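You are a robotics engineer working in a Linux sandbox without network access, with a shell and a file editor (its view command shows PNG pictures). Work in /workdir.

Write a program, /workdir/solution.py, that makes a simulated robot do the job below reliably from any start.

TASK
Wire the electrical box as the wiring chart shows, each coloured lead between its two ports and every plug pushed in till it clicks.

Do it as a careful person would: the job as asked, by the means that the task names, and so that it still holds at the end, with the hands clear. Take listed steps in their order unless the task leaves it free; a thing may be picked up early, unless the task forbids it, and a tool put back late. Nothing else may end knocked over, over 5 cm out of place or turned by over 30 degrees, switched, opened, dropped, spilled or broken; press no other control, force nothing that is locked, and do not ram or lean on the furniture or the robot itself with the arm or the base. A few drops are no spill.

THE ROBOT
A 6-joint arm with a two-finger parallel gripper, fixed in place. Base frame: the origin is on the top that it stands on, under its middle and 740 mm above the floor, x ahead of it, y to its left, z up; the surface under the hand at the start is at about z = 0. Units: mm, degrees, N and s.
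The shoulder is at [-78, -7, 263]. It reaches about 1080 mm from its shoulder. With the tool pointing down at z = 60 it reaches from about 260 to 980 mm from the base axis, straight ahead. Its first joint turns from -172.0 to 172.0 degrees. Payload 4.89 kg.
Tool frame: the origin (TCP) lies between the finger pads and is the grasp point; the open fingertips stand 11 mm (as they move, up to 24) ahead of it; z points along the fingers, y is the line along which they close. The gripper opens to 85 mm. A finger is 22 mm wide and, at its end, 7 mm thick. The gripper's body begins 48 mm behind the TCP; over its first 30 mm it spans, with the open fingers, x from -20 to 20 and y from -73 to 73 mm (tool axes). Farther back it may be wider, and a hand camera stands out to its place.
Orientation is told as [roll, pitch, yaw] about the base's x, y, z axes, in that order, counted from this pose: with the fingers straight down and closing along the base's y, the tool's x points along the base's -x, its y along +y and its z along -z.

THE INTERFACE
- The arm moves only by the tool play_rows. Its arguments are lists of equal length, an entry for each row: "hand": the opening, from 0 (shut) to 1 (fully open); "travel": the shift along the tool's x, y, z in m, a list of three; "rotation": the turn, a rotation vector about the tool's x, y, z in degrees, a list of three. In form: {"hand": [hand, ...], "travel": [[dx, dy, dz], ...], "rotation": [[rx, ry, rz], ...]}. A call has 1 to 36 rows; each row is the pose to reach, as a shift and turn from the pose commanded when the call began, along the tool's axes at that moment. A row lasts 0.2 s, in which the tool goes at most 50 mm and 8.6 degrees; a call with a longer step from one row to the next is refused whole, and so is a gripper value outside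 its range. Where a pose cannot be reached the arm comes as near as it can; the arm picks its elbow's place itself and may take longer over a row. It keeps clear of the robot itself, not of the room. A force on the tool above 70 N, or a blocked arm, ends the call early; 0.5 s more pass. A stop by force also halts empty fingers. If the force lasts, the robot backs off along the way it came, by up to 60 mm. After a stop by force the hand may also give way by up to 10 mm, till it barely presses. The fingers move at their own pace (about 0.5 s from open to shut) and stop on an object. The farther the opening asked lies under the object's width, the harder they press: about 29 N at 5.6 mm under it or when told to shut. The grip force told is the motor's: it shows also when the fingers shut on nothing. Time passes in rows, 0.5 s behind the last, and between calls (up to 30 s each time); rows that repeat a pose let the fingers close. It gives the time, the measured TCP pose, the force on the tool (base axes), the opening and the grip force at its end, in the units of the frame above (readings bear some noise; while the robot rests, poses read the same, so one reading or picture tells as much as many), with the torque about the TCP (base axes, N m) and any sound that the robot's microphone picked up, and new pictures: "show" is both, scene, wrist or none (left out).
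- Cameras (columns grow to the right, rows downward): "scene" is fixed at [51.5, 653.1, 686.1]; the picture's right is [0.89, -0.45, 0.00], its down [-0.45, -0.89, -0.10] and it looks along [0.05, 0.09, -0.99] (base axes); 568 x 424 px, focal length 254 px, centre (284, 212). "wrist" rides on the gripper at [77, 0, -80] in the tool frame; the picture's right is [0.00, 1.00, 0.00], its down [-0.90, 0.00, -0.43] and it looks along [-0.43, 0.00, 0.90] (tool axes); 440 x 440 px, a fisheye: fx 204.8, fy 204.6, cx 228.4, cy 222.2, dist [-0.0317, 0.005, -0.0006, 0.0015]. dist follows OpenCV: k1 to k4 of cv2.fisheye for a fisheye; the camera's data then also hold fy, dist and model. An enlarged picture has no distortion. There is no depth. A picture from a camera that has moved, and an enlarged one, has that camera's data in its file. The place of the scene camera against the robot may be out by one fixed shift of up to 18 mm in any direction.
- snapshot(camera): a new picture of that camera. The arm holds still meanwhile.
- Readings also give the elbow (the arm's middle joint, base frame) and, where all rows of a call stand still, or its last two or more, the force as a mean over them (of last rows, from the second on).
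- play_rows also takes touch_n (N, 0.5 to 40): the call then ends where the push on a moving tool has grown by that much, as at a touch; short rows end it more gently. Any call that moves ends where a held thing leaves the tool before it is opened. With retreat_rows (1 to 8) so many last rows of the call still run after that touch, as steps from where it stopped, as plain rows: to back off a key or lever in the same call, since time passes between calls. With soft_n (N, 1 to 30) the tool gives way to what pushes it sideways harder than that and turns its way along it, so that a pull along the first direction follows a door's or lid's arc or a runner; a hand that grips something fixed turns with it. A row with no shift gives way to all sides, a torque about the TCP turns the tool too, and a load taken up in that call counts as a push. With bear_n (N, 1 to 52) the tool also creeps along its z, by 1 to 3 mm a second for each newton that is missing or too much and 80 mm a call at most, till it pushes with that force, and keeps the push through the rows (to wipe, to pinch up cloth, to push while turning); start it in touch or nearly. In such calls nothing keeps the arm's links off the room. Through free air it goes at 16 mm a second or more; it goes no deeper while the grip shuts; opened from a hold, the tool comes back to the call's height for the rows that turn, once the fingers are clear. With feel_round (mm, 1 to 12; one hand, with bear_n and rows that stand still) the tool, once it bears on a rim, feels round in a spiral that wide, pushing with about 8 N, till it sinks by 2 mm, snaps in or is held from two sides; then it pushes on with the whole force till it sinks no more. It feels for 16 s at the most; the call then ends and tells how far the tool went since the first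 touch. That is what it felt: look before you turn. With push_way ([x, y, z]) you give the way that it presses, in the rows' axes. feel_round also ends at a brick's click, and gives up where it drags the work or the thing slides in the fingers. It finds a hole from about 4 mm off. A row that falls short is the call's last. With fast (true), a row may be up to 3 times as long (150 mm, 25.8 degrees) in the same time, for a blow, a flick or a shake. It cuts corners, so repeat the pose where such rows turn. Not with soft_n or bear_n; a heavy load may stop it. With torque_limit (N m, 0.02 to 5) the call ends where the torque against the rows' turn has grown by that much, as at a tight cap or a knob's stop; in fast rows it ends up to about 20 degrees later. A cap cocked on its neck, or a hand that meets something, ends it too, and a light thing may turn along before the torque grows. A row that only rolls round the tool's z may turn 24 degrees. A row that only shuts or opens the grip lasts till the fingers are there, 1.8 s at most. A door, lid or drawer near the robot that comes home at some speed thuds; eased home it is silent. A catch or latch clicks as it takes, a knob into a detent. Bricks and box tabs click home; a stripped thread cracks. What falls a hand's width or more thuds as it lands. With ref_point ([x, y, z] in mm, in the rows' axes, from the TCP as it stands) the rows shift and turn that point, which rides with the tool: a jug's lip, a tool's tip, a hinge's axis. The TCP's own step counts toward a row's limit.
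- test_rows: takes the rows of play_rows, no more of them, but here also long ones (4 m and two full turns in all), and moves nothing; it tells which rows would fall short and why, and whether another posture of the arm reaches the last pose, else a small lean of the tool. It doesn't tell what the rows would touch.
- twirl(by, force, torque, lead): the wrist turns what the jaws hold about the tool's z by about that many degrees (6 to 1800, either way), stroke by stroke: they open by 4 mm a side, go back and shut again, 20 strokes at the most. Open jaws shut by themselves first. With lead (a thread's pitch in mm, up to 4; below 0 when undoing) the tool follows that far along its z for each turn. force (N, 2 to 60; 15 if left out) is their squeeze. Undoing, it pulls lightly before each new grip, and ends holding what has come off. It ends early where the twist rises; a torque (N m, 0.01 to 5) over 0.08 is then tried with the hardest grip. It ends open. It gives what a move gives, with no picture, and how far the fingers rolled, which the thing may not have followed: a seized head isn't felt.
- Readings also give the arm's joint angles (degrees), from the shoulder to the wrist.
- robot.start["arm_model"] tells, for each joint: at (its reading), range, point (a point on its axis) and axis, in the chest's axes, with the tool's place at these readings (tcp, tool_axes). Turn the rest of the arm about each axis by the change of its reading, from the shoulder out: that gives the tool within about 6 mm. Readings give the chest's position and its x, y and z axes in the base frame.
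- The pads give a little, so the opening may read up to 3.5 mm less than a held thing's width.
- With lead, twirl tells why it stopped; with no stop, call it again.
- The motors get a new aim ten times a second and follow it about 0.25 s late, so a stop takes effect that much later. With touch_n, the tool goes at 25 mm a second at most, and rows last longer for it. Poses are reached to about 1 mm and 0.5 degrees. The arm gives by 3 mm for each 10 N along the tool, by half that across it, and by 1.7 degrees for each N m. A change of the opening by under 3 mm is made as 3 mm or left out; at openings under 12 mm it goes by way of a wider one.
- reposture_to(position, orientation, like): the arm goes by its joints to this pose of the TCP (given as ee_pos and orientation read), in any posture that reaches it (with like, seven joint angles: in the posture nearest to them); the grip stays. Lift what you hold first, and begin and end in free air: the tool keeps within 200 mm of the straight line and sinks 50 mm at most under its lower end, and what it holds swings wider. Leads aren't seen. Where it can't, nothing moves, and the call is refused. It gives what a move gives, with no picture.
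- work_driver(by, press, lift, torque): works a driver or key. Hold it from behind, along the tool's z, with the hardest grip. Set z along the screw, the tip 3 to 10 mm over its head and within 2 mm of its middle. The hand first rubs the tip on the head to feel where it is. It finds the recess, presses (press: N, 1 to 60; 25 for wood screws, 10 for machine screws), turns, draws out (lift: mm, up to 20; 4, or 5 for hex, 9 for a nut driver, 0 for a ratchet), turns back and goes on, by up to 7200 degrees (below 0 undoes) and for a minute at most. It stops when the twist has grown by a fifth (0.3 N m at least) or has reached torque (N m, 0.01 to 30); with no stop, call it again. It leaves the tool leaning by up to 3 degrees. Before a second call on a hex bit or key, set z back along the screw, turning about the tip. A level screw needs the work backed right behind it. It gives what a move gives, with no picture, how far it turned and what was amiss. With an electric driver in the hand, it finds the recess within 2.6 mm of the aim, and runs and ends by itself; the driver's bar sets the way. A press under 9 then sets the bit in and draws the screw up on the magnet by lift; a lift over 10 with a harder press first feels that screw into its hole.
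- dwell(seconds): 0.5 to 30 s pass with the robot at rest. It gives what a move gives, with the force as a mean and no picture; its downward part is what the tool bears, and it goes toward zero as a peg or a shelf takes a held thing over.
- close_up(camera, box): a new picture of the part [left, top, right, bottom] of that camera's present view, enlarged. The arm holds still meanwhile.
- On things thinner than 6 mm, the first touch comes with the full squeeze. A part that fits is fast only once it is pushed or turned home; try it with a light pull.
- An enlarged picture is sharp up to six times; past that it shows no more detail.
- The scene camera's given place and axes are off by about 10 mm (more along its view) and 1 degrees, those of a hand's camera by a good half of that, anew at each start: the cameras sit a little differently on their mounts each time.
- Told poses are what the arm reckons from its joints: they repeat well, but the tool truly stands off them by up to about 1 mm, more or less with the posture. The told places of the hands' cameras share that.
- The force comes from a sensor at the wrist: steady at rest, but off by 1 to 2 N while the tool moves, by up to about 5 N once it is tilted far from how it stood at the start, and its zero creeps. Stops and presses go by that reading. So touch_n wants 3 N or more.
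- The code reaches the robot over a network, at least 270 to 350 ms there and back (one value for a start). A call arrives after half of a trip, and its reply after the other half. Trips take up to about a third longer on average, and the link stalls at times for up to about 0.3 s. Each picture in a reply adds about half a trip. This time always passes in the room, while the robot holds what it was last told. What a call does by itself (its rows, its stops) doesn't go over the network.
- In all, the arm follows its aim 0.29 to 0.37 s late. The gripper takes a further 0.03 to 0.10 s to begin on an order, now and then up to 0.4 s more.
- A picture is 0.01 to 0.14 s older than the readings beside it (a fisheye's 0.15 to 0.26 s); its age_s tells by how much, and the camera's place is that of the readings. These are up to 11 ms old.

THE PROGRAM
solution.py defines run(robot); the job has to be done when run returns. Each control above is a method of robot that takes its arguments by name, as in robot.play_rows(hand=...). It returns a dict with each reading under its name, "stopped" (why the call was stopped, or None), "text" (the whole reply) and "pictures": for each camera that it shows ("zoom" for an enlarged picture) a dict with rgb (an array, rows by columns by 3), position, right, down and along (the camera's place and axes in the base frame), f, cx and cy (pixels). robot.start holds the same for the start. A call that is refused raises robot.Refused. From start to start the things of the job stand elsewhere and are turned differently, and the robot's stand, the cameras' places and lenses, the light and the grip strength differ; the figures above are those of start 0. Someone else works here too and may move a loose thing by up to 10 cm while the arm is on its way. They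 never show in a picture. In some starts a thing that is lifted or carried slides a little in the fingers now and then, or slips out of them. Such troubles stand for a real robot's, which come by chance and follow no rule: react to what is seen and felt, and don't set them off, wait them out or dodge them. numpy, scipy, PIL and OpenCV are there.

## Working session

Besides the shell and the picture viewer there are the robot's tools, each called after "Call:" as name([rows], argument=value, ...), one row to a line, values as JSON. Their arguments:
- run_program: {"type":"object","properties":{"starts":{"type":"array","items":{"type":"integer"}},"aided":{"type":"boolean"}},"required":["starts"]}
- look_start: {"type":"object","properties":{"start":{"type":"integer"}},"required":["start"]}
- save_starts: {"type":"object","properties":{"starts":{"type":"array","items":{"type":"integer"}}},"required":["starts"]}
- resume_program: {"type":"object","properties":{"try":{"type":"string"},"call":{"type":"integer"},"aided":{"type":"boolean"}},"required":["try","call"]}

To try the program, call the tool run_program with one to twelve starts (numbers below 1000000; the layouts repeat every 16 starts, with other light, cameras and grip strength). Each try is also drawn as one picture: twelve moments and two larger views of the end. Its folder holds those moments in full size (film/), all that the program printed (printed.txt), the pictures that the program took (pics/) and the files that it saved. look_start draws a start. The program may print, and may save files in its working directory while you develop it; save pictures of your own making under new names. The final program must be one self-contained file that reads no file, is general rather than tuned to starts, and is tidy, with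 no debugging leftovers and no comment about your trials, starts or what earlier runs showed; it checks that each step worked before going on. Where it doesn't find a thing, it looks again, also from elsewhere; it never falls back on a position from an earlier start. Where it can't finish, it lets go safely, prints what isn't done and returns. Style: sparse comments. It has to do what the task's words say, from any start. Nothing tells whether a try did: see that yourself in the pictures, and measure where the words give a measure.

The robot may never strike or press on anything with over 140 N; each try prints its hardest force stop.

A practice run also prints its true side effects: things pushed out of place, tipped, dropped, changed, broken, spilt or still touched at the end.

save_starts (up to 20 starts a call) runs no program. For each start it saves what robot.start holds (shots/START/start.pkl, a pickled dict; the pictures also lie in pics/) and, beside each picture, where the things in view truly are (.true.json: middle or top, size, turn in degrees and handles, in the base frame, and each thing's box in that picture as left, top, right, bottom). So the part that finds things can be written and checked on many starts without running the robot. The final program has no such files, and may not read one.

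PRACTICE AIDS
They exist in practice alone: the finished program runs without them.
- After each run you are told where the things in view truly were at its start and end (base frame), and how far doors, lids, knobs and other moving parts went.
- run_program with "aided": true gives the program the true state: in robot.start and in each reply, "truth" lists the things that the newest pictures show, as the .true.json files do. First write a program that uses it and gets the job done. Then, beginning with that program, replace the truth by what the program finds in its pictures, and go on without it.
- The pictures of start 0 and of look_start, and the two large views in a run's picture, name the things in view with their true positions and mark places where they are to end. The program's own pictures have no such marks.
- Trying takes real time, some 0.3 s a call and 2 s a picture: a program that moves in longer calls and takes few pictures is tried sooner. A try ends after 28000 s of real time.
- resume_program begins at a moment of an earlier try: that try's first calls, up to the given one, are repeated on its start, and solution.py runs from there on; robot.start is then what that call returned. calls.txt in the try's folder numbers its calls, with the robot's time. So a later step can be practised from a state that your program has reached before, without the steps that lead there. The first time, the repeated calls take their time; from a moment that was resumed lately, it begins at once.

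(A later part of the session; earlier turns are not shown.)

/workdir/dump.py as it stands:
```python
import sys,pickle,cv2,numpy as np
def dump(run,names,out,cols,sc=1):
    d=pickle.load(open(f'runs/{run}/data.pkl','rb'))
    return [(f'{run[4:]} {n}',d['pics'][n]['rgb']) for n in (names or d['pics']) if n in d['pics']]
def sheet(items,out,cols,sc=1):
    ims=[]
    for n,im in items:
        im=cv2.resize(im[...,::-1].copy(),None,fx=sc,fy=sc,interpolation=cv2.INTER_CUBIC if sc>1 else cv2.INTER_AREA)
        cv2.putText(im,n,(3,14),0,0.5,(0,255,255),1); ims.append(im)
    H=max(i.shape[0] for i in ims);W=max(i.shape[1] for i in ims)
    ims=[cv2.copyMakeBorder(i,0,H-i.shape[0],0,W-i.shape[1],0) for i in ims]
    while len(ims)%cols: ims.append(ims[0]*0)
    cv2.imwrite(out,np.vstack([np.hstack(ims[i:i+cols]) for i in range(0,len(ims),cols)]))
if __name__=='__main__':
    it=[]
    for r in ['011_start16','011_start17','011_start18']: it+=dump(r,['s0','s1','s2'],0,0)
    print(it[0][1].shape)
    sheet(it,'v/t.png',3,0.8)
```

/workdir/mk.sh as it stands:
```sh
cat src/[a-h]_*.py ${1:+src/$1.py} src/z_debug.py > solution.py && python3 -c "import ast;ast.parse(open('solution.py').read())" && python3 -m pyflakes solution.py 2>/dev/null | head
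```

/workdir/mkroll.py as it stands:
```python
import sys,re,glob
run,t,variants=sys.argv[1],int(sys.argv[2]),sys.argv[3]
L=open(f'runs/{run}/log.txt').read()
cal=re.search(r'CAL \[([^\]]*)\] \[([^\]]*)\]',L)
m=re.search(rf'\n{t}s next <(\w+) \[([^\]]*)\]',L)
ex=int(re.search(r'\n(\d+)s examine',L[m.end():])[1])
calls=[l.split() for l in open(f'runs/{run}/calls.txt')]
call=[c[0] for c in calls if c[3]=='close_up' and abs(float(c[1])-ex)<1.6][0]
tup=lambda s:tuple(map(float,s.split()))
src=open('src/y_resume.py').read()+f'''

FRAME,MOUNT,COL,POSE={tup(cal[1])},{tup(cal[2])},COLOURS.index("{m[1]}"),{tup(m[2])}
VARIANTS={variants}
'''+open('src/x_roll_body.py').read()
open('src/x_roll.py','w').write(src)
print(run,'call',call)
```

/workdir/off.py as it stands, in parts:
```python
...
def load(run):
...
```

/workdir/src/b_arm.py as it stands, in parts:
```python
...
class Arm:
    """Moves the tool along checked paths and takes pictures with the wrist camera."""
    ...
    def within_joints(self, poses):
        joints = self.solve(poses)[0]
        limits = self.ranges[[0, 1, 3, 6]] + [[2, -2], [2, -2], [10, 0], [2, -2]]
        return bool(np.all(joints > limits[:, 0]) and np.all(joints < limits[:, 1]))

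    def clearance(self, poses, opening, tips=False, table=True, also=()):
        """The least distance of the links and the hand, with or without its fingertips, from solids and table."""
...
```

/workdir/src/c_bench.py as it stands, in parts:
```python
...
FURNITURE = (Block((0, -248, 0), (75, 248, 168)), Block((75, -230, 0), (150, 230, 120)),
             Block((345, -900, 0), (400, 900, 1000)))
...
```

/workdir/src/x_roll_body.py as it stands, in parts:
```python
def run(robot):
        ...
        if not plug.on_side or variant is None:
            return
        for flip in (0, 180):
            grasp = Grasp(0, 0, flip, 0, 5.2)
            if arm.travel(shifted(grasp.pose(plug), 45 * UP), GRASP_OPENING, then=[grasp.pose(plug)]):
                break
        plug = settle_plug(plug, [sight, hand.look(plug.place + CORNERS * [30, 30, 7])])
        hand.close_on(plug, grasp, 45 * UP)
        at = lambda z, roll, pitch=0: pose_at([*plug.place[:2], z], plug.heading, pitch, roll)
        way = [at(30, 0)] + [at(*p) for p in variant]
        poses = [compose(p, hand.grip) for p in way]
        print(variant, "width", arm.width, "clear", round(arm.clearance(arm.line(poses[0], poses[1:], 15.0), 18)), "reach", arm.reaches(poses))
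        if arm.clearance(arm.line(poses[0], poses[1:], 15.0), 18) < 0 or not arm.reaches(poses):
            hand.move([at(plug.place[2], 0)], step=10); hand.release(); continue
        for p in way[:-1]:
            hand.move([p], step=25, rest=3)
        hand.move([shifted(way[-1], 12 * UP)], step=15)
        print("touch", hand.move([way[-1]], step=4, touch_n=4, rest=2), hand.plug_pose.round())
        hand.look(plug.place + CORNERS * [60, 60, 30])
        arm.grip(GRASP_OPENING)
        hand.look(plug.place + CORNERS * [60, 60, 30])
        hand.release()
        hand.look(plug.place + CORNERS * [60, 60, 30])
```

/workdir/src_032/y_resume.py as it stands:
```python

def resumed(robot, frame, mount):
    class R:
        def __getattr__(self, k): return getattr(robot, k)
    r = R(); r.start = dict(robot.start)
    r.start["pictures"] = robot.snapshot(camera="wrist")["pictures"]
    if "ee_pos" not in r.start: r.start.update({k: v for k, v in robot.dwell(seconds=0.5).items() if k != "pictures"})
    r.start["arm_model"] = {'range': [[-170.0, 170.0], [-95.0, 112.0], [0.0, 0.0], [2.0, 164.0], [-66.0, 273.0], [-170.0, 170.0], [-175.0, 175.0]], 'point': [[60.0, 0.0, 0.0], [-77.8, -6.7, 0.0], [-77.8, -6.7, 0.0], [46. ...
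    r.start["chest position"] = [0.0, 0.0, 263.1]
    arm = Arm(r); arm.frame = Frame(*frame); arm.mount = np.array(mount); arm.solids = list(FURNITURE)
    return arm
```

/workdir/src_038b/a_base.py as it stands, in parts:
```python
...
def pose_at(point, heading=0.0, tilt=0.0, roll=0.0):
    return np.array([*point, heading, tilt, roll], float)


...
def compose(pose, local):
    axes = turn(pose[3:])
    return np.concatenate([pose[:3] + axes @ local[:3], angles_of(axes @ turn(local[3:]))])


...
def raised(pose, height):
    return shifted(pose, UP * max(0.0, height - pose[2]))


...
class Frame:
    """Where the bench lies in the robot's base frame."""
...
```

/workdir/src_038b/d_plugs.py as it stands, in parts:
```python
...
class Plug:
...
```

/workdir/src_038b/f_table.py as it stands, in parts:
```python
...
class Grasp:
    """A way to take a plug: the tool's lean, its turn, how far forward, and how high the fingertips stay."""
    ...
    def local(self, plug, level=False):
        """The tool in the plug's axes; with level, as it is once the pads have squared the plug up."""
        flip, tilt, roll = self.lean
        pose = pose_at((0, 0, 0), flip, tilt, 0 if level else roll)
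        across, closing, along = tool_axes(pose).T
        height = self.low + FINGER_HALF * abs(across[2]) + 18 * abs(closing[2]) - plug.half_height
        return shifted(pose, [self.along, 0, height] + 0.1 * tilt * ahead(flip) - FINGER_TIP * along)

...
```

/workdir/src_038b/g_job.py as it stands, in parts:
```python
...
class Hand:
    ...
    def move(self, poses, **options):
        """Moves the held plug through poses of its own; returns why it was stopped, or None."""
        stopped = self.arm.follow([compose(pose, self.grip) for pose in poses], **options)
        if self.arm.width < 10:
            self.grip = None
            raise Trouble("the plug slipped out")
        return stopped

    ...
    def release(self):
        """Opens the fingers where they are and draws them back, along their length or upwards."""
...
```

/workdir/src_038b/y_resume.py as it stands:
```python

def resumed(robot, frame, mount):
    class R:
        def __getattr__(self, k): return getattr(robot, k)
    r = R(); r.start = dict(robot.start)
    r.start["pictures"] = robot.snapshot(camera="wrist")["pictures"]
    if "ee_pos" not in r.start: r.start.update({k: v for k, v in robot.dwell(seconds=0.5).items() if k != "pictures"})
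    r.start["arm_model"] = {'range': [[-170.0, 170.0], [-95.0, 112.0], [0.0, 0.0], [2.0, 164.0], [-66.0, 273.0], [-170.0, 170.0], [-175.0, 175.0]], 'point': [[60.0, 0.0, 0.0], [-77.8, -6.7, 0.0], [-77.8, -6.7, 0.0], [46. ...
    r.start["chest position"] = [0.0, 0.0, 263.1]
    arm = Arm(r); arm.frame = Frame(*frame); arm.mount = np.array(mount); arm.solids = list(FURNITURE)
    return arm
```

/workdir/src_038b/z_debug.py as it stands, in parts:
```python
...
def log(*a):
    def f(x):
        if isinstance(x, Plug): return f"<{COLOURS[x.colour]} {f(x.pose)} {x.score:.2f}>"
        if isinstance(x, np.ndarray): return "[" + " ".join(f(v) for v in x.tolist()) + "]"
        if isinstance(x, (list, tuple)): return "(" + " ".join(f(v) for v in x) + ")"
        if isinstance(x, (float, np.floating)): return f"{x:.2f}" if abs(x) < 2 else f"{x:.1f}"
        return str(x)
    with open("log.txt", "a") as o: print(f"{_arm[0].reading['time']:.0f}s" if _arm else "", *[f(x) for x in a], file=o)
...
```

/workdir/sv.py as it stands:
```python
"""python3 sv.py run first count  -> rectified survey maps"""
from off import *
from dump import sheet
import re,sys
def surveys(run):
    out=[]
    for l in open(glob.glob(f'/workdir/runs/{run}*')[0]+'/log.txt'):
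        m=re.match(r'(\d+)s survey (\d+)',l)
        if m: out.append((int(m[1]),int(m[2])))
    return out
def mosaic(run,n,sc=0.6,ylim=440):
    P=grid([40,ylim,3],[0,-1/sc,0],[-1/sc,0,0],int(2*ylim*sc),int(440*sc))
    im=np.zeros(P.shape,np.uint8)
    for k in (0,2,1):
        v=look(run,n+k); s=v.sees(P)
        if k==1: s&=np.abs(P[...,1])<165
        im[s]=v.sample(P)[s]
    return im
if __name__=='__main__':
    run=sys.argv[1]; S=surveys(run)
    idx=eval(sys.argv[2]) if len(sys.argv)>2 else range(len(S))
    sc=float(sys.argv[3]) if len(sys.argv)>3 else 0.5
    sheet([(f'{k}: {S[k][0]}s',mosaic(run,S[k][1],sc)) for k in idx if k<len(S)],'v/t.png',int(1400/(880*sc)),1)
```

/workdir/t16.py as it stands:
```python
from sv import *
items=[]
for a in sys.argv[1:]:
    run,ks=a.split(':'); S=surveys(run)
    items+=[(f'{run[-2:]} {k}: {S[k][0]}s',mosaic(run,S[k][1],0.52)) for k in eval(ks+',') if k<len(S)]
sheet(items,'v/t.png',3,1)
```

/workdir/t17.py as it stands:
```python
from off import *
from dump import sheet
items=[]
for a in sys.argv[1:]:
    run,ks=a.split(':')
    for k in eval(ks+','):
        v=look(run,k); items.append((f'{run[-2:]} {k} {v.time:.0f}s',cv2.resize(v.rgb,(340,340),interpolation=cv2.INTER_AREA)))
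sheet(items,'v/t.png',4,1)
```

```bash
cd /workdir; cat fake.py | head -30; cat > t44.py <<'E'
from off import *
C,TRUE=pickle.load(open('cases.pkl','rb'))
class R: pass
for lay in (0,1,2,4,9,10):
    r=R(); r.start=pickle.load(open(f'shots/{lay}/start.pkl','rb')); arm=Arm(r); arm.frame=Frame(*TRUE[lay]); arm.solids=list(FURNITURE)
    print('layout',lay,'base',(arm.frame.axes.T@-arm.frame.origin).round())
    for y in (-200,0,200):
        row=''
        for h in range(-180,180,15):
            c=''
            for roll in (52,-52):
                ok=False
                for flip in (0,180):
                    plug=Plug(0,pose_at((-200,y,9),h,0,90)); grip=Grasp(0,0,flip,0,5.2).local(plug,True)
                    p=[compose(pose_at((-200,y,z),h,0,roll),grip) for z in (28,52)]
                    ok|= arm.clearance(p,28)>4 and arm.within_joints(p)
                c+='+-'[roll<0] if ok else '.'
            row+=f'{c:>5}'
        print(f'{y:5d}',row)
print('     ',''.join(f'{h:5d}' for h in range(-180,180,15)))
E
python3 t44.py
```

```text
from off import *
class R:
    class Refused(Exception): pass
    def __init__(s,k): s.start=pickle.load(open(f'/workdir/shots/{k}/start.pkl','rb'))
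def fake(run,k):
    d=pickle.load(open(f'/workdir/runs/{run}/look012.pkl','rb'))
    a=Arm(R(k)); a.frame=Frame(*d['frame']); a.mount=d['mount']; a.solids=list(FURNITURE); return a
layout 0 base [-220. -599.   -0.]
 -200    +-   +-   +.   +-   +-   +.   +.   +.   +.   +.   +-   +-   +-   +-   .-   +-   +-   .-   .-   .-   .-   .-   +-   +-
    0    +-   +-   +-   +.   +.   +.   +.   +.   +.   +.   +-   +-   +-   +-   +-   .-   .-   .-   .-   .-   .-   .-   +-   +-
  200    .-   ..   ..   ..   ..   +.   +.   +.   +.   +.   +.   +.   +.   ..   ..   ..   ..   .-   .-   .-   .-   .-   .-   .-
layout 1 base [ 79. 600.  -1.]
 -200    +.   +.   +.   +-   +.   +.   +.   ..   ..   ..   ..   .-   .-   .-   .-   +-   .-   .-   .-   ..   ..   ..   ..   +.
    0    +-   +-   +-   +.   +.   +.   +.   +.   +.   +.   +.   +-   +-   +-   +-   .-   .-   .-   .-   .-   .-   .-   .-   +-
  200    +-   +-   +-   +.   +.   +.   +.   +.   +-   +-   +-   +-   +-   +-   +-   .-   .-   .-   .-   .-   +-   +-   +-   +-
layout 2 base [-219. -602.   -1.]
 -200    +.   +.   +.   +-   +-   +.   +.   +.   +.   +.   +-   .-   .-   .-   .-   +-   +-   .-   .-   .-   .-   .-   +-   +.
    0    +-   +-   +-   +.   +.   +.   +.   +.   +.   +.   +-   +-   +-   +-   +-   .-   .-   .-   .-   .-   .-   .-   +-   +-
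  200    .-   ..   ..   +.   +.   +.   +.   +.   +-   +.   +.   +.   +.   ..   ..   .-   .-   .-   .-   .-   +-   .-   .-   .-
layout 4 base [-169.  649.    0.]
 -200    +.   +.   +.   +.   +-   +.   +.   +.   ..   ..   .-   .-   .-   .-   .-   .-   +-   .-   .-   .-   ..   ..   +.   +.
    0    +-   +-   +-   +.   +.   +.   +.   +.   +.   +.   +-   +-   +-   +-   +-   .-   .-   .-   .-   .-   .-   .-   +-   +-
  200    +-   .-   .-   +.   +.   +.   +.   +.   +-   +-   +-   +-   +-   +.   +.   .-   .-   .-   .-   .-   +-   +-   +-   +-
layout 9 base [-219. -550.   -0.]
 -200    +.   +.   +.   +.   +-   +.   +.   +.   +.   +.   +-   .-   .-   .-   .-   .-   +-   .-   .-   .-   .-   .-   +-   +.
    0    +-   +-   +-   +.   +.   +.   +.   +.   +.   +.   +-   +-   +-   +-   +-   .-   .-   .-   .-   .-   .-   .-   +-   +-
  200    .-   ..   ..   +.   +.   +.   +.   +.   +-   +-   +.   +.   +.   ..   ..   .-   .-   .-   .-   .-   +-   +-   .-   .-
layout 10 base [-171. -649.    0.]
 -200    +-   +-   +-   +-   +-   +.   +.   +.   +.   +.   +-   +-   +-   +-   +-   +-   +-   .-   .-   .-   .-   .-   +-   +-
    0    +-   +-   +-   +.   +.   +.   +.   +.   +.   +.   +-   +-   +-   +-   +-   .-   .-   .-   .-   .-   .-   .-   +-   +-
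  200    .-   ..   ..   ..   ..   +.   +.   +.   +.   +.   +.   +.   +.   ..   ..   ..   ..   .-   .-   .-   .-   .-   .-   .-
       -180 -165 -150 -135 -120 -105  -90  -75  -60  -45  -30  -15    0   15   30   45   60   75   90  105  120  135  150  165
```

```bash
cd /workdir; python3 - <<'E'
s=open('src/x_roll_body.py').read()
s=s.replace("        at = lambda z, roll, pitch=0: pose_at([*plug.place[:2], z], plug.heading, pitch, roll)\n","        (x, y, h), *variant = variant\n        old = plug\n        at = lambda z, roll, pitch=0: pose_at([x, y, z], h, pitch, roll)\n")
s=s.replace("way = [at(30, 0)] +","way = [raised(hand.plug_pose, 45), at(45, 0)] +")
s=s.replace("hand.move([at(plug.place[2], 0)], step=10); hand.release(); continue","hand.release(); continue")
s=s.replace("        for p in way[:-1]:","        plug = Plug(COL, at(7, 0))\n        for p in way[:-1]:")
open('src/x_roll_body.py','w').write(s)
E
python3 mkroll.py 042_start138 670 "[[(-190,-110,-15),(22,52)],[(-190,-110,-15),(22,-52)],[(-190,-110,-15),(100,0),(100,85),(60,52),(22,52)],[(-190,-110,-15),(100,0),(100,-85),(60,-52),(22,-52)]]"; sh mk.sh x_roll
```

```text
042_start138 call 407
```

Call:
resume_program(try="042_start138", call=407)

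```text
start 138: the program ran to its end; ended at 785 s after 75 calls; force stops 0; side effects: none; picture: runs/048_start138/film.png
truly, at the start (base frame, mm): green lead middle [557.0, -617.0, 3.0]; green plug middle [509.0, -713.0, 7.0], turned 140.0 degrees; green plug middle [470.0, -679.0, 7.0], turned 140.0 degrees; red lead middle [632.0, -415.0, 3.0]; red plug middle [571.0, -503.0, 7.0], turned 131.0 degrees; red plug middle [537.0, -463.0, 7.0], turned 131.0 degrees; orange lead middle [522.0, -501.0, 3.0]; orange plug middle [478.0, -601.0, 7.0], turned 136.0 degrees; orange plug middle [440.0, -565.0, 7.0], turned 136.0 degrees; yellow lead middle [377.0, -399.0, 3.0]; yellow plug middle [327.0, -493.0, 7.0], turned 138.0 degrees; yellow plug middle [288.0, -459.0, 7.0], turned 138.0 degrees; blue lead middle [255.0, -306.0, 3.0]; blue plug middle [208.0, -388.0, 7.0], turned 153.0 degrees; blue plug middle [161.0, -365.0, 7.0], turned 153.0 degrees; white lead middle [333.0, -160.0, 3.0]
truly, at the end (base frame, mm): green lead middle [333.0, -351.0, 24.0]; green plug middle [234.0, -459.0, 40.0], turned 135.0 degrees; green plug middle [471.0, -323.0, 9.0], turned 72.0 degrees; red lead middle [505.0, -412.0, 22.0]; red plug middle [379.0, -356.0, 12.0], turned 178.0 degrees; red plug middle [526.0, -562.0, 7.0], turned 9.0 degrees; orange lead middle [391.0, -417.0, 11.0]; orange plug middle [524.0, -478.0, 7.0], turned -134.0 degrees; orange plug middle [280.0, -504.0, 40.0], turned 135.0 degrees; yellow lead middle [545.0, -571.0, 11.0]; yellow plug middle [686.0, -583.0, 7.0], turned -108.0 degrees; yellow plug middle [461.0, -685.0, 40.0], turned 135.0 degrees; blue lead middle [462.0, -524.0, 12.0]; blue plug middle [553.0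, -635.0, 7.0], turned -132.0 degrees; blue plug middle [325.0, -550.0, 40.0], turned 135.0 degrees; white lead middle [473.0, -483.0, 13.0]
seen [-106.  -72.   18.  -14.   -7.   89.] True 0.43
[(22, 52)] width 14.0 clear 14 reach False
seen [-98. -73.   9.  -1.   0.  90.] True 0.4
[(22, -52)] width 14.0 clear 14 reach True
touch None [-190. -110.   22.  -15.    0.  -52.]
seen [-190. -128.    9.  -49.    0.   86.] True 0.39
[(100, 0), (100, 85), (60, 52), (22, 52)] width 14.0 clear -38 reach False
seen [-194. -124.   19.  -36.  -14.  -88.] True 0.44
[(100, 0), (100, -85), (60, -52), (22, -52)] width 14.0 clear 2 reach True
touch None [-190. -110.   22.  -15.   -0.  -52.]
seen [-192. -125.   16.  -55.   -9.   91.] True 0.44
```

```bash
cd /workdir; python3 t17.py 048_start138:4,5,6,7,8,9,11,12,13,14,15,16
```

```text
(no output)
```

View /workdir/v/t.png

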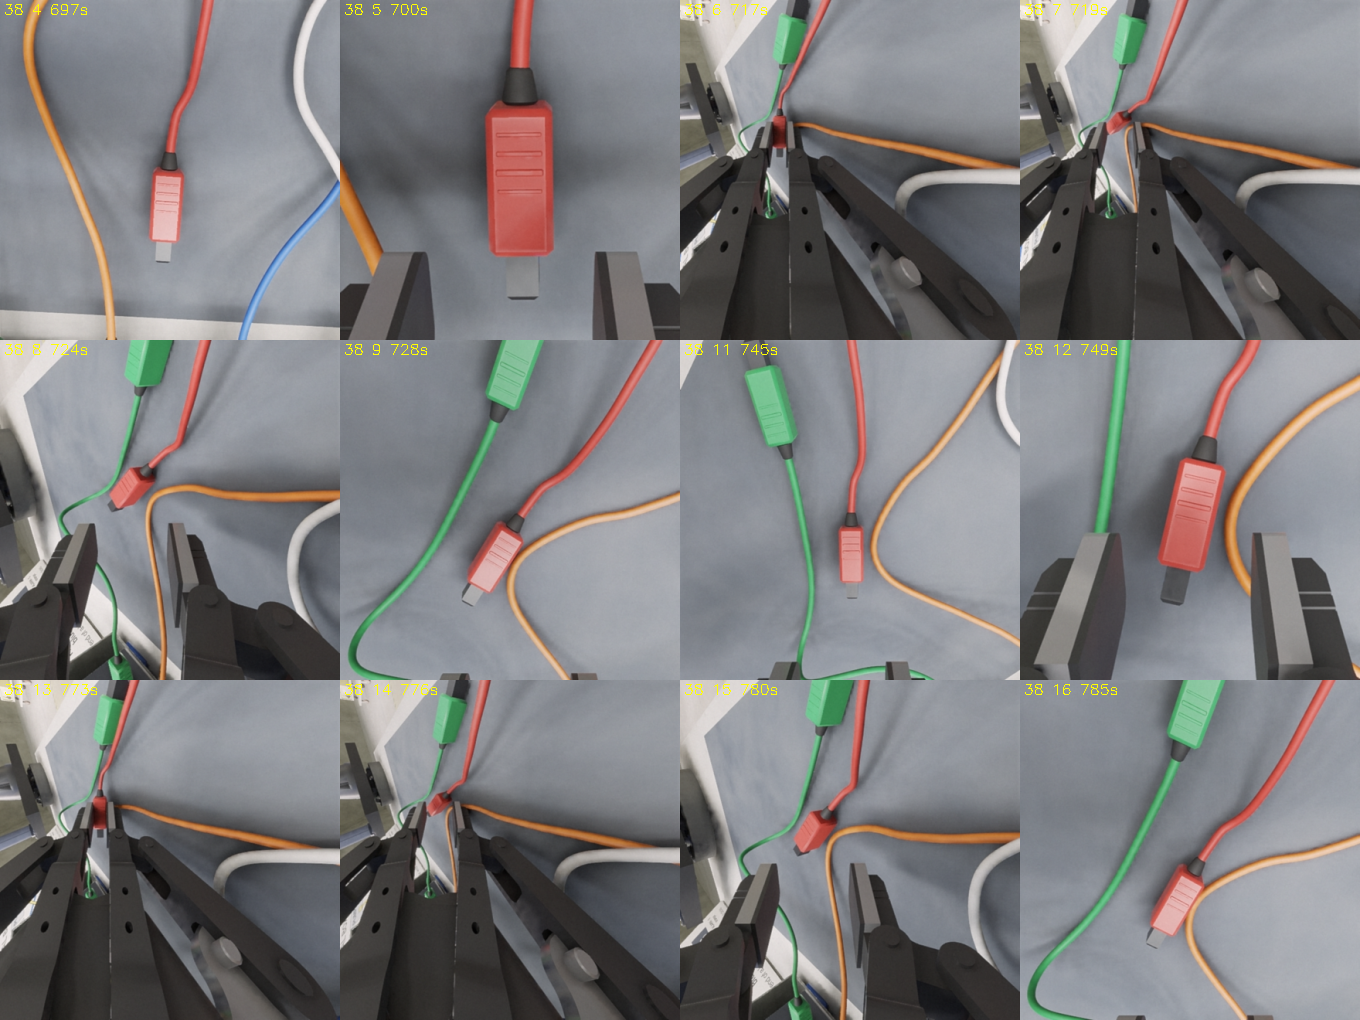

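```bash
cd /workdir; grep -v "survey\|examine\|nearer\|eased\|held" runs/042_start130/log.txt | cut -c1-250 | sed -n 3,90p; python3 t16.py 042_start130:0,1,2,3,4,5,7,8,14,17,18,23
```

```text
59s costs ((red 0.48 0 ) (orange 0.88 0 ) (yellow 5.6 0 ) (green 2.3 0 ) (blue 7.8 0 ) (white 8.8 0 ))
59s next <red [-45.9 245.4 7.0 19.9 0.00 0.00] 0.98> 1
72s grasp <red [-46.1 245.2 7.2 18.1 0.77 0.31] 0.53> 0.07 (0 35 0) -1.50 1.50 [0.00 0.00 45.0]
77s width 18.0 [-0.13 -0.53 -0.33 0.21 -0.20 0.25] [0.18 -0.17 -1.35]
77s carry [-90.0 294.4 280.0 18.1] [-90.0 294.4 390.0 18.1] [-205.0 226.0 390.0 0.00] [-205.0 218.0 302.0 0.00] [-152.0 74.0 230.0 -15.0] [-116.0 11.0 165.0 -25.0] [-100.0 71.0 70.0 -10.0] [-44.0 96.0 47.5 0.00]
109s push -18.8 [-0.70 -0.40 -1.30] 
111s press -14.2 [-17.6 -4.7 5.3] heard: snap [0.35 -0.27 0.26 -1.43 0.03]
116s SEATED 1
122s costs ((orange 5.8 0 ) (yellow 5.6 0 ) (green 2.3 0 ) (blue 7.4 0 ) (white 8.5 0 ))
122s next <green [-2.6 346.5 7.0 19.1 0.00 0.00] 1.01> 5
135s grasp <green [-3.0 346.4 6.9 17.4 0.83 -0.15] 0.51> 2.2 (0 0 0) 0 1.50 [0.00 0.00 45.0]
141s width 18.0 [0.05 -0.06 -0.37 -0.02 0.00 0.10] [-0.25 0.04 0.36]
141s carry [-35.0 326.4 45.0 17.4] [-120.0 280.0 45.0 17.5] [-110.0 280.0 40.0 17.5] [-110.0 280.0 30.0 17.5]
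153s STAGED
160s costs ((orange 6.1 0 ) (yellow 8.1 0 ) (green 1.28 0 ) (blue 7.5 0 ) (white 8.4 0 ))
160s next <green [-106.1 280.1 7.0 9.0 0.00 0.00] 1.00> 5
171s grasp <green [-105.4 280.7 7.1 7.5 1.21 -0.12] 0.44> 0.07 (0 35 0) -1.50 1.50 [0.00 0.00 45.0]
177s width 18.0 [-0.27 0.60 0.07 0.14 0.00 -0.16] [0.37 -0.64 -0.71]
177s carry [-90.0 251.7 280.0 5.4] [-90.0 251.7 390.0 5.4] [-205.0 -30.0 390.0 0.00] [-205.0 -38.0 302.0 0.00] [-152.0 -182.0 230.0 -15.0] [-116.0 -245.0 165.0 -25.0] [-100.0 -185.0 70.0 -10.0] [-44.0 -160.0 47.5 0.00]
207s push -18.6 [0.30 -0.40 -1.30] 
209s press -14.1 [-18.3 -1.10 6.3] heard: snap [0.01 -0.09 0.31 -1.00 0.23]
214s SEATED 5
221s costs ((orange 4.7 0 ) (yellow 5.6 0 ) (blue 7.4 0 ) (white 8.5 0 ))
221s next <orange [-46.1 139.6 7.0 16.8 0.00 0.00] 1.03> 4
231s grasp <orange [-46.4 138.9 7.4 16.1 1.25 0.19] 0.54> 3.2 (0 15 -10) 0 1.50 [0.00 0.00 45.0]
235s TROUBLE a finger came down on something
246s costs ((orange 7.7 0 ) (yellow 5.6 0 ) (blue 7.5 0 ) (white 8.4 0 ))
246s next <yellow [-46.1 -59.1 7.0 -0.63 0.00 0.00] 1.05> 0
256s grasp <yellow [-46.3 -59.2 7.4 -0.22 1.21 -0.00] 0.53> 0.07 (0 35 0) -1.50 1.50 [0.00 0.00 45.0]
262s width 18.0 [0.03 0.14 0.47 -0.23 0.40 -0.16] [0.95 -1.16 -0.89]
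262s carry [-90.0 -6.9 280.0 -0.26] [-90.0 -6.9 390.0 -0.26] [-205.0 290.0 390.0 0.00] [-205.0 282.0 302.0 0.00] [-152.0 138.0 230.0 -15.0] [-116.0 75.0 165.0 -25.0] [-100.0 135.0 70.0 -10.0] [-44.0 160.0 47.5 0.00]
295s push -19.0 [0.40 -0.70 -1.60] 
297s press -14.3 [-16.7 -5.1 6.1] heard: snap [0.34 -0.43 0.15 -1.43 -0.26]
303s SEATED 0
309s costs ((orange 10.7 0 tug) (blue 1.97 0 ) (white 2.6 0 ))
309s next <blue [-47.3 -297.8 7.0 3.6 0.00 0.00] 0.94> 3
321s grasp <blue [-47.1 -298.4 7.2 4.1 1.14 0.04] 0.46> 2.2 (0 0 0) 0 1.50 [0.00 0.00 45.0]
327s width 18.0 [0.11 -0.07 0.13 0.30 0.10 0.00] [0.50 0.34 1.11]
327s carry [-90.0 -246.0 280.0 4.0] [-90.0 -246.0 390.0 4.0] [-205.0 98.0 390.0 0.00] [-205.0 90.0 302.0 0.00] [-152.0 -54.0 230.0 -15.0] [-116.0 -117.0 165.0 -25.0] [-100.0 -57.0 70.0 -10.0] [-100.0 -32.0 30.0 0.00]
358s STAGED
365s costs ((orange 13.2 0 tug) (blue -3.1 0 ) (white 5.1 0 ))
365s next <blue [-89.9 -29.1 7.0 28.1 0.00 0.00] 0.97> 3
376s grasp <blue [-89.8 -28.9 7.1 27.0 -2.2 -0.18] 0.48> 0.07 (0 35 0) -1.50 1.50 [0.00 0.00 45.0]
382s width 18.0 [0.62 0.90 -0.03 0.32 0.00 -0.08] [0.15 -1.13 -0.55]
382s carry [-100.0 -32.0 70.0 0.00] [-44.0 -32.0 47.5 0.00]
396s push -18.8 [-0.10 -1.80 -1.90] 
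398s press -14.1 [-18.7 -3.1 4.8] heard: snap [0.37 0.13 0.55 -1.34 -0.06]
404s SEATED 3
410s costs ((orange 10.3 0 tug) (white 2.5 0 ))
410s next <white [0.11 -409.5 7.0 -11.0 0.00 0.00] 0.80> 2
427s grasp <white [0.65 -409.4 6.9 -9.9 1.10 0.21] 0.45> 2.9 (0 -30 0) 0 1.50 [0.00 0.00 45.0]
433s width 18.0 [0.50 0.04 -0.72 0.12 -0.10 0.00] [-0.17 -0.11 1.44]
433s carry [-41.0 -370.6 45.0 -9.8] [-140.0 -280.0 45.0 -9.9] [-140.0 -280.0 40.0 -9.9] [-140.0 -280.0 30.0 -9.9]
451s STAGED
458s costs ((orange 10.3 0 tug) (white 0.48 0 ))
458s next <white [-138.2 -289.0 7.0 -15.3 0.00 0.00] 0.91> 2
466s TROUBLE other leads lie on the plug
477s costs ((orange 10.3 0 tug) (white 3.9 0 ))
477s next <white [-137.9 -288.4 7.0 -13.9 0.00 0.00] 0.89> 2
484s TROUBLE other leads lie on the plug
496s costs ((orange 10.3 0 tug) (white 10.7 0 tug))
506s costs ((orange 17.3 0 tug) (white 10.7 0 tug))
547s TUG white [-210.4 -218.4 24.5 140.6 -0.00 0.00] 272.8 [49.2 270.8 7.0] [-250.0 -250.0 27.5 138.7 0.00 0.00]
553s cord 4.0 2.9
570s costs ((orange 10.3 0 tug) (white 14.1 0 tug))
579s costs ((orange 10.3 0 tug) (white 14.1 0 tug))
592s TUG orange [-113.1 115.7 24.5 23.4 -0.00 0.00] 294.5 [-45.2 140.1 7.0] [-175.0 -10.0 27.5 52.7 0.00 0.00]
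597s cord 4.1 3.1
614s costs ((orange 2.7 0 ) (white 26.6 0 tug))
614s next <orange [-121.1 67.1 7.0 57.6 0.00 0.00] 0.84> 4
625s grasp <orange [-121.7 66.6 9.3 56.8 -0.22 7.1] 0.51> 3.0 (0 41 0) -1.50 5.2 [0.00 0.00 45.0]
630s STOP stopped in row 1: the force on the tool passed its limit at  [-128.0 56.6 30.2 56.2 41.0 0.00] [-128.3 58.5 36.3 56.8 41.8 0.82] [-1.35 -1.37 4.2]
630s width 18.0 [-0.30 1.87 6.2 0.53 0.81 0.82] [-1.35 -1.37 4.2]
630s carry [-90.0 128.2 280.0 56.2] [-90.0 128.2 390.0 56.2] [-205.0 34.0 390.0 0.00] [-205.0 26.0 302.0 0.00] [-152.0 -118.0 230.0 -15.0] [-116.0 -181.0 165.0 -25.0] [-100.0 -121.0 70.0 -10.0] [-44.0 -96.0 47.5 0.00]
653s SLID
653s NOTIN
653s carry [-100.0 -96.0 70.0 0.00] [-80.0 -96.0 30.0 0.00]
665s STAGED
672s costs ((orange -2.3 0 ) (white 16.6 0 tug))
672s next <orange [-76.0 -94.6 7.0 29.7 0.00 0.00] 1.00> 4
681s grasp <orange [-78.3 -95.6 11.8 28.3 -3.9 5.4] 0.52> 0.07 (0 35 0) -1.50 1.50 [0.00 0.00 45.0]
688s width 18.0 [0.34 -0.21 0.27 -0.05 0.10 0.00] [1.11 -0.49 -0.59]
688s carry [-100.0 -96.0 70.0 0.00] [-44.0 -96.0 47.5 0.00]
702s push -18.2 [1.20 -0.40 -1.20] 
704s press -13.7 [-18.0 -1.08 5.8] heard: snap [0.33 -0.25 0.48 -1.16 -0.22]
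710s SEATED 4
716s costs ((white 14.1 0 tug))
725s costs ((white 14.1 0 tug))
```

View /workdir/v/t.png

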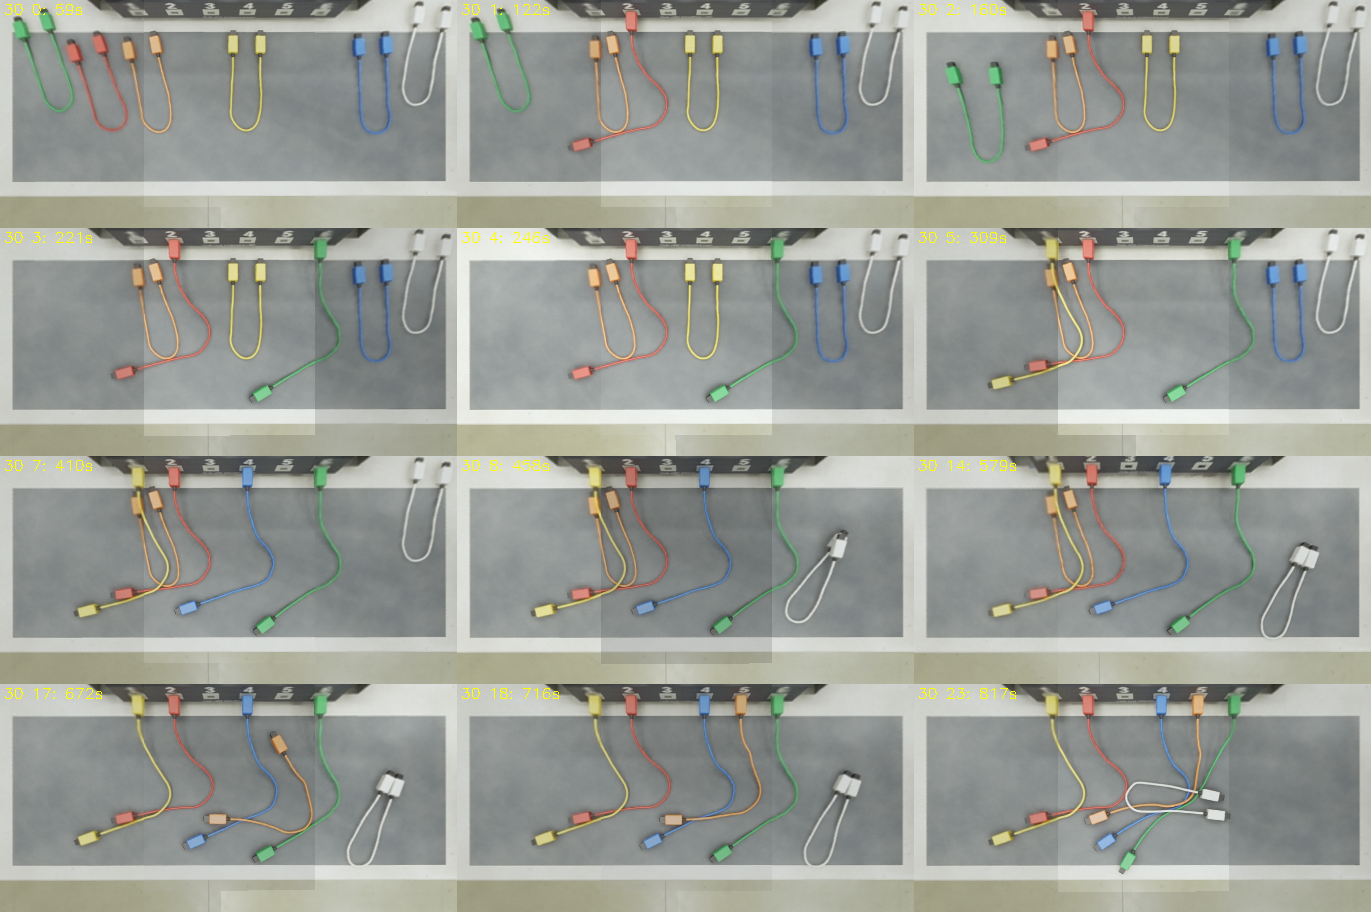

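```bash
cd /workdir; cat > t45.py <<'E'
import re,glob,sys,collections
tot=collections.defaultdict(list)
for f in sorted(sum([glob.glob(f'runs/{p}_*/log.txt') for p in sys.argv[1:]],[])):
    ev=[];cur=None
    for l in open(f):
        w=l.split()
        if len(w)<2: continue
        if w[1]=='next': cur=dict(c=w[2][1:],port=int(w[-1]),t=w[0],res='-',width=0,carry=''); ev.append(cur)
        elif cur is None: continue
        elif w[1]=='TUG': ev.append(dict(c=w[2],port=-1,res='tug',width=0,carry='',t=w[0])); cur=None
        elif w[1]=='width': cur['width']=float(w[2])
        elif w[1]=='carry': cur['carry']=l
        elif w[1]=='NOTIN': cur['notin']=1
        elif w[1] in('STAGED','SEATED'): cur['res']=w[1]
        elif w[1]=='TROUBLE' and cur['res']=='-': cur['res']=' '.join(w[2:5])
    for i,e in enumerate(ev):
        if e['res']!='STAGED': continue
        kind=('lower ' if e['port']<6 else 'upper ')+('side' if e['width']<16 else 'flat')+(' notin' if 'notin' in e else ' hang' if ' 280.0 ' in e['carry'] else ' low')
        n=next((x for x in ev[i+1:] if x['c']==e['c']),None)
        o='none' if n is None else 'onside' if 12<n['width']<16 else n['res']
        tot[kind].append((o,f[5:].split('/')[0].replace('_start',':')+'@'+e['t']))
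for k,v in sorted(tot.items()):
    print(k,len(v),dict(collections.Counter(o for o,_ in v)))
    if 'flat' in k: print('     ',[f'{w} {o[:6]}' for o,w in v if o!='SEATED'][:24])
E
python3 t45.py 032 034 038 042
```

```text
lower flat hang 33 {'SEATED': 30, 'onside': 3}
      ['034:102@346s onside', '042:132@320s onside', '042:138@420s onside']
lower flat low 12 {'SEATED': 9, 'other leads lie': 2, 'onside': 1}
      ['038:114@505s other ', '042:130@410s other ', '042:138@1852s onside']
lower flat notin 3 {'SEATED': 2, 'STAGED': 1}
      ['034:103@365s STAGED']
lower side low 29 {'onside': 25, 'SEATED': 1, 'tug': 1, 'none': 2}
upper flat low 39 {'SEATED': 19, 'STAGED': 16, 'tug': 2, 'onside': 2}
      ['032:84@717s STAGED', '032:84@771s STAGED', '032:85@656s STAGED', '032:86@581s STAGED', '032:86@916s tug', '032:86@1023s STAGED', '032:86@1075s STAGED', '032:86@1128s STAGED', '032:88@858s STAGED', '038:114@872s tug', '038:114@912s STAGED', '038:117@680s STAGED', '038:118@554s STAGED', '038:118@847s STAGED', '038:118@951s STAGED', '038:118@999s STAGED', '042:138@1102s STAGED', '042:138@1194s onside', '042:138@2350s STAGED', '042:138@2580s onside']
upper flat notin 9 {'STAGED': 4, 'onside': 2, 'the fingers did': 1, 'SEATED': 2}
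      ['032:86@632s STAGED', '032:86@771s STAGED', '032:86@1178s onside', '032:93@639s the fi', '038:118@705s STAGED', '038:118@1095s STAGED', '042:138@2396s onside']
upper side low 25 {'onside': 15, 'none': 1, 'the fingers did': 1, 'SEATED': 4, 'tug': 1, 'STAGED': 2, 'the plug has': 1}
```

```bash
cd /workdir; awk '{t=$1+0} t>540' runs/038_start118/log.txt | grep "next\|grasp\|carry\|STAGED\|SEATED\|NOTIN\|TROUBLE\|width\|nearer" | cut -c1-170 | sed -n 1,78p | grep -v "^[0-9]*s \(width\)"; awk '{t=$1+0} t>670 && t<830' runs/038_start117/log.txt | grep "next\|grasp\|carry\|STAGED\|SEATED\|NOTIN\|TROUBLE\|nearer" | cut -c1-170
```

```text
548s SEATED 9
554s next <white [-257.2 128.6 7.0 98.0 0.00 0.00] 1.05> 10
572s grasp <white [-257.0 128.3 8.4 98.7 -5.9 7.9] 0.58> 2.6 (0 0 0) 0 5.2 [0.00 0.00 45.0]
572s nearer 88 <white [-257.0 128.5 8.2 98.5 -5.7 9.1] 0.59>
578s carry [-225.3 99.2 45.0 98.6] [-245.0 177.0 45.0 100.0] [-245.0 177.0 40.0 100.0] [-245.0 177.0 30.0 100.0]
590s STAGED
604s next <orange [-257.3 -170.8 7.0 -117.4 0.00 0.00] 0.86> 11
618s grasp <orange [-256.2 -169.1 10.0 -116.8 -0.52 5.3] 0.51> 0.07 (0 35 0) -1.50 1.50 [0.00 0.00 45.0]
618s nearer 95 <orange [-257.2 -170.9 5.7 -117.1 1.24 0.59] 0.48>
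624s carry [-225.4 -148.5 100.0 -117.1] [-120.0 -190.0 143.5 0.00] [-79.0 -190.0 123.5 0.00] [-44.0 -190.0 113.5 0.00]
650s SEATED 11
656s next <blue [-131.1 -220.6 7.0 -74.8 0.00 0.00] 0.84> 7
668s grasp <blue [-131.3 -219.5 7.2 -75.0 0.63 0.03] 0.46> 0.22 (0 41 0) -1.50 1.50 [-7.6 28.5 34.0]
668s nearer 103 <blue [-131.4 -219.6 7.0 -74.8 -0.43 -0.51] 0.39>
674s carry [-131.4 -219.0 115.0 -74.7] [-178.3 -69.4 115.0 -74.7] [-120.0 114.0 143.5 0.00] [-79.0 114.0 123.5 0.00] [-44.0 114.0 113.5 0.00]
699s SEATED 7
705s next <white [-244.9 176.1 7.0 103.0 0.00 0.00] 1.00> 10
728s grasp <white [-244.9 176.2 6.9 103.8 -2.0 -0.15] 0.57> 1.07 (180 -35 0) -1.50 1.50 [0.00 0.00 45.0]
728s nearer 111 <white [-244.6 175.7 7.7 103.7 -0.37 0.90] 0.53>
734s carry [-216.4 132.6 100.0 104.1] [-120.0 -114.0 143.5 0.00] [-79.0 -114.0 123.5 0.00] [-44.0 -114.0 113.5 0.00]
822s NOTIN
822s carry [-158.7 2.8 115.0 -0.04] [-245.0 177.0 45.0 100.0] [-245.0 177.0 40.0 100.0] [-245.0 177.0 30.0 100.0]
838s STAGED
847s next <white [-237.1 177.6 7.0 103.0 0.00 0.00] 0.94> 10
863s grasp <white [-236.6 177.0 8.4 103.8 -10.4 0.05] 0.58> 2.5 (0 15 0) 0 1.50 [0.00 0.00 45.0]
863s nearer 125 <white [-236.6 176.8 9.2 103.8 -11.0 0.44] 0.60>
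869s carry [-210.5 132.9 45.0 104.0] [-265.0 62.0 45.0 115.0] [-265.0 62.0 40.0 115.0] [-265.0 62.0 30.0 115.0]
881s STAGED
895s next <yellow [-311.3 124.1 7.0 167.2 0.00 0.00] 0.96> 8
910s grasp <yellow [-311.8 124.0 7.2 167.7 1.21 0.06] 0.51> 0.07 (0 35 0) -1.50 1.50 [0.00 0.00 45.0]
910s nearer 132 <yellow [-312.0 124.2 6.7 167.7 0.70 -0.29] 0.53>
916s carry [-263.5 134.6 100.0 168.1] [-120.0 38.0 143.5 0.00] [-79.0 38.0 123.5 0.00] [-44.0 38.0 113.5 0.00]
945s SEATED 8
951s next <white [-264.8 63.3 7.0 116.4 0.00 0.00] 1.01> 10
968s grasp <white [-264.3 63.0 9.0 118.2 -12.7 0.93] 0.59> 2.5 (0 -15 0) 0 1.50 [0.00 0.00 45.0]
968s nearer 140 <white [-264.1 62.9 9.4 118.3 -11.5 -0.21] 0.58>
974s carry [-229.8 53.6 45.0 118.2] [-265.0 92.0 45.0 115.0] [-265.0 92.0 40.0 115.0] [-265.0 92.0 30.0 115.0]
985s STAGED
999s next <white [-264.1 92.2 7.0 116.6 0.00 0.00] 1.04> 10
1021s grasp <white [-264.4 92.8 7.6 117.6 -6.5 -0.17] 0.58> 2.6 (180 0 0) 0 1.50 [0.00 0.00 45.0]
1021s nearer 147 <white [-264.0 91.8 9.5 117.7 -8.5 -0.36] 0.53>
1027s carry [-230.1 73.5 45.0 117.9] [-195.0 62.0 45.0 65.0] [-195.0 62.0 40.0 65.0] [-195.0 62.0 30.0 65.0]
1040s STAGED
1049s next <red [-247.7 -8.8 7.0 -111.4 0.00 0.00] 0.91> 6
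1060s grasp <red [-247.6 -8.5 7.2 -112.1 0.88 0.05] 0.47> 0.07 (0 35 0) -1.50 1.50 [0.00 0.00 45.0]
1060s nearer 154 <red [-247.7 -8.6 6.6 -112.1 0.52 0.04] 0.47>
1066s carry [-218.7 22.7 100.0 -112.2] [-120.0 190.0 143.5 0.00] [-79.0 190.0 123.5 0.00] [-44.0 190.0 113.5 0.00]
1089s SEATED 6
1095s next <white [-191.4 71.0 7.0 84.8 0.00 0.00] 0.97> 10
1118s grasp <white [-191.7 71.4 7.0 85.4 -2.7 -0.57] 0.54> 1.22 (180 -41 0) -1.50 1.50 [0.00 0.00 45.0]
1118s nearer 162 <white [-191.7 70.4 8.6 85.3 -2.9 -0.55] 0.53>
1124s carry [-179.0 59.1 100.0 85.5] [-120.0 -114.0 143.5 0.00] [-79.0 -114.0 123.5 0.00] [-44.0 -114.0 113.5 0.00]
1205s NOTIN
1205s carry [-158.8 2.9 115.0 0.37] [-195.0 62.0 45.0 65.0] [-195.0 62.0 40.0 65.0] [-195.0 62.0 30.0 65.0]
1219s STAGED
1228s next <white [-190.7 75.3 7.0 82.2 0.00 0.00] 1.05> 10
1245s grasp <white [-190.6 75.1 9.6 83.4 -13.9 0.55] 0.56> 2.7 (0 0 0) 0 1.50 [0.00 0.00 45.0]
1245s nearer 176 <white [-190.7 74.5 10.6 83.5 -14.3 -0.10] 0.57>
1251s carry [-178.6 62.1 45.0 83.7] [-220.0 2.0 45.0 -85.0] [-220.0 2.0 40.0 -85.0] [-220.0 2.0 30.0 -85.0]
1269s STAGED
1277s next <white [-226.3 1.69 7.0 -153.3 0.00 0.00] 1.01> 10
1291s grasp <white [-227.4 1.21 7.1 -152.3 3.0 16.2] 0.57> 0.22 (0 29 0) -1.50 1.50 [0.00 0.00 45.0]
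1291s nearer 183 <white [-226.8 1.69 8.7 -153.4 0.59 17.5] 0.55>
1297s carry [-203.9 11.0 100.0 -153.5] [-120.0 -114.0 143.5 0.00] [-79.0 -114.0 123.5 0.00] [-44.0 -114.0 113.5 0.00]
1324s SEATED 10
674s SEATED 10
680s next <red [-229.2 210.4 7.0 143.3 0.00 0.00] 0.90> 6
692s grasp <red [-228.3 210.3 7.3 143.5 0.66 -0.14] 0.45> 2.2 (0 0 0) 0 1.50 [0.00 0.00 45.0]
692s nearer 106 <red [-228.1 210.1 7.3 143.7 1.03 -0.23] 0.47>
698s carry [-204.6 176.1 45.0 143.6] [-245.0 216.0 45.0 100.0] [-245.0 216.0 40.0 100.0] [-245.0 216.0 30.0 100.0]
710s STAGED
719s next <red [-202.9 246.2 7.0 123.0 0.00 0.00] 0.84> 6
730s grasp <red [-201.1 243.8 12.3 123.6 -2.6 4.8] 0.47> 0.41 (0 29 0) -1.50 5.2 [0.00 0.00 45.0]
730s nearer 113 <red [-202.2 246.0 6.9 123.5 0.74 0.13] 0.46>
733s grasp <red [-202.2 246.0 6.9 123.5 0.74 0.13] 0.46> 2.5 (0 15 0) 0 1.50 [0.00 0.00 45.0]
733s nearer 114 <red [-202.2 245.8 7.0 123.6 0.76 0.09] 0.47>
739s carry [-186.2 200.7 45.0 123.9] [-265.0 186.0 45.0 115.0] [-265.0 186.0 40.0 115.0] [-265.0 186.0 30.0 115.0]
750s STAGED
760s next <red [-255.4 176.7 7.0 155.8 0.00 0.00] 0.86> 6
772s grasp <red [-253.3 176.1 11.0 155.1 -1.06 6.9] 0.47> 0.26 (0 35 0) -1.50 5.2 [0.00 0.00 45.0]
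772s nearer 121 <red [-255.2 177.0 6.4 154.7 0.61 -0.13] 0.45>
775s grasp <red [-255.2 177.0 6.4 154.7 0.61 -0.13] 0.45> 0.72 (0 29 0) -1.50 1.50 [0.00 0.00 45.0]
775s nearer 122 <red [-254.8 176.9 6.7 154.7 0.60 -0.15] 0.46>
782s carry [-223.9 152.7 100.0 154.5] [-120.0 190.0 143.5 0.00] [-79.0 190.0 123.5 0.00] [-44.0 190.0 113.5 0.00]
806s SEATED 6
```

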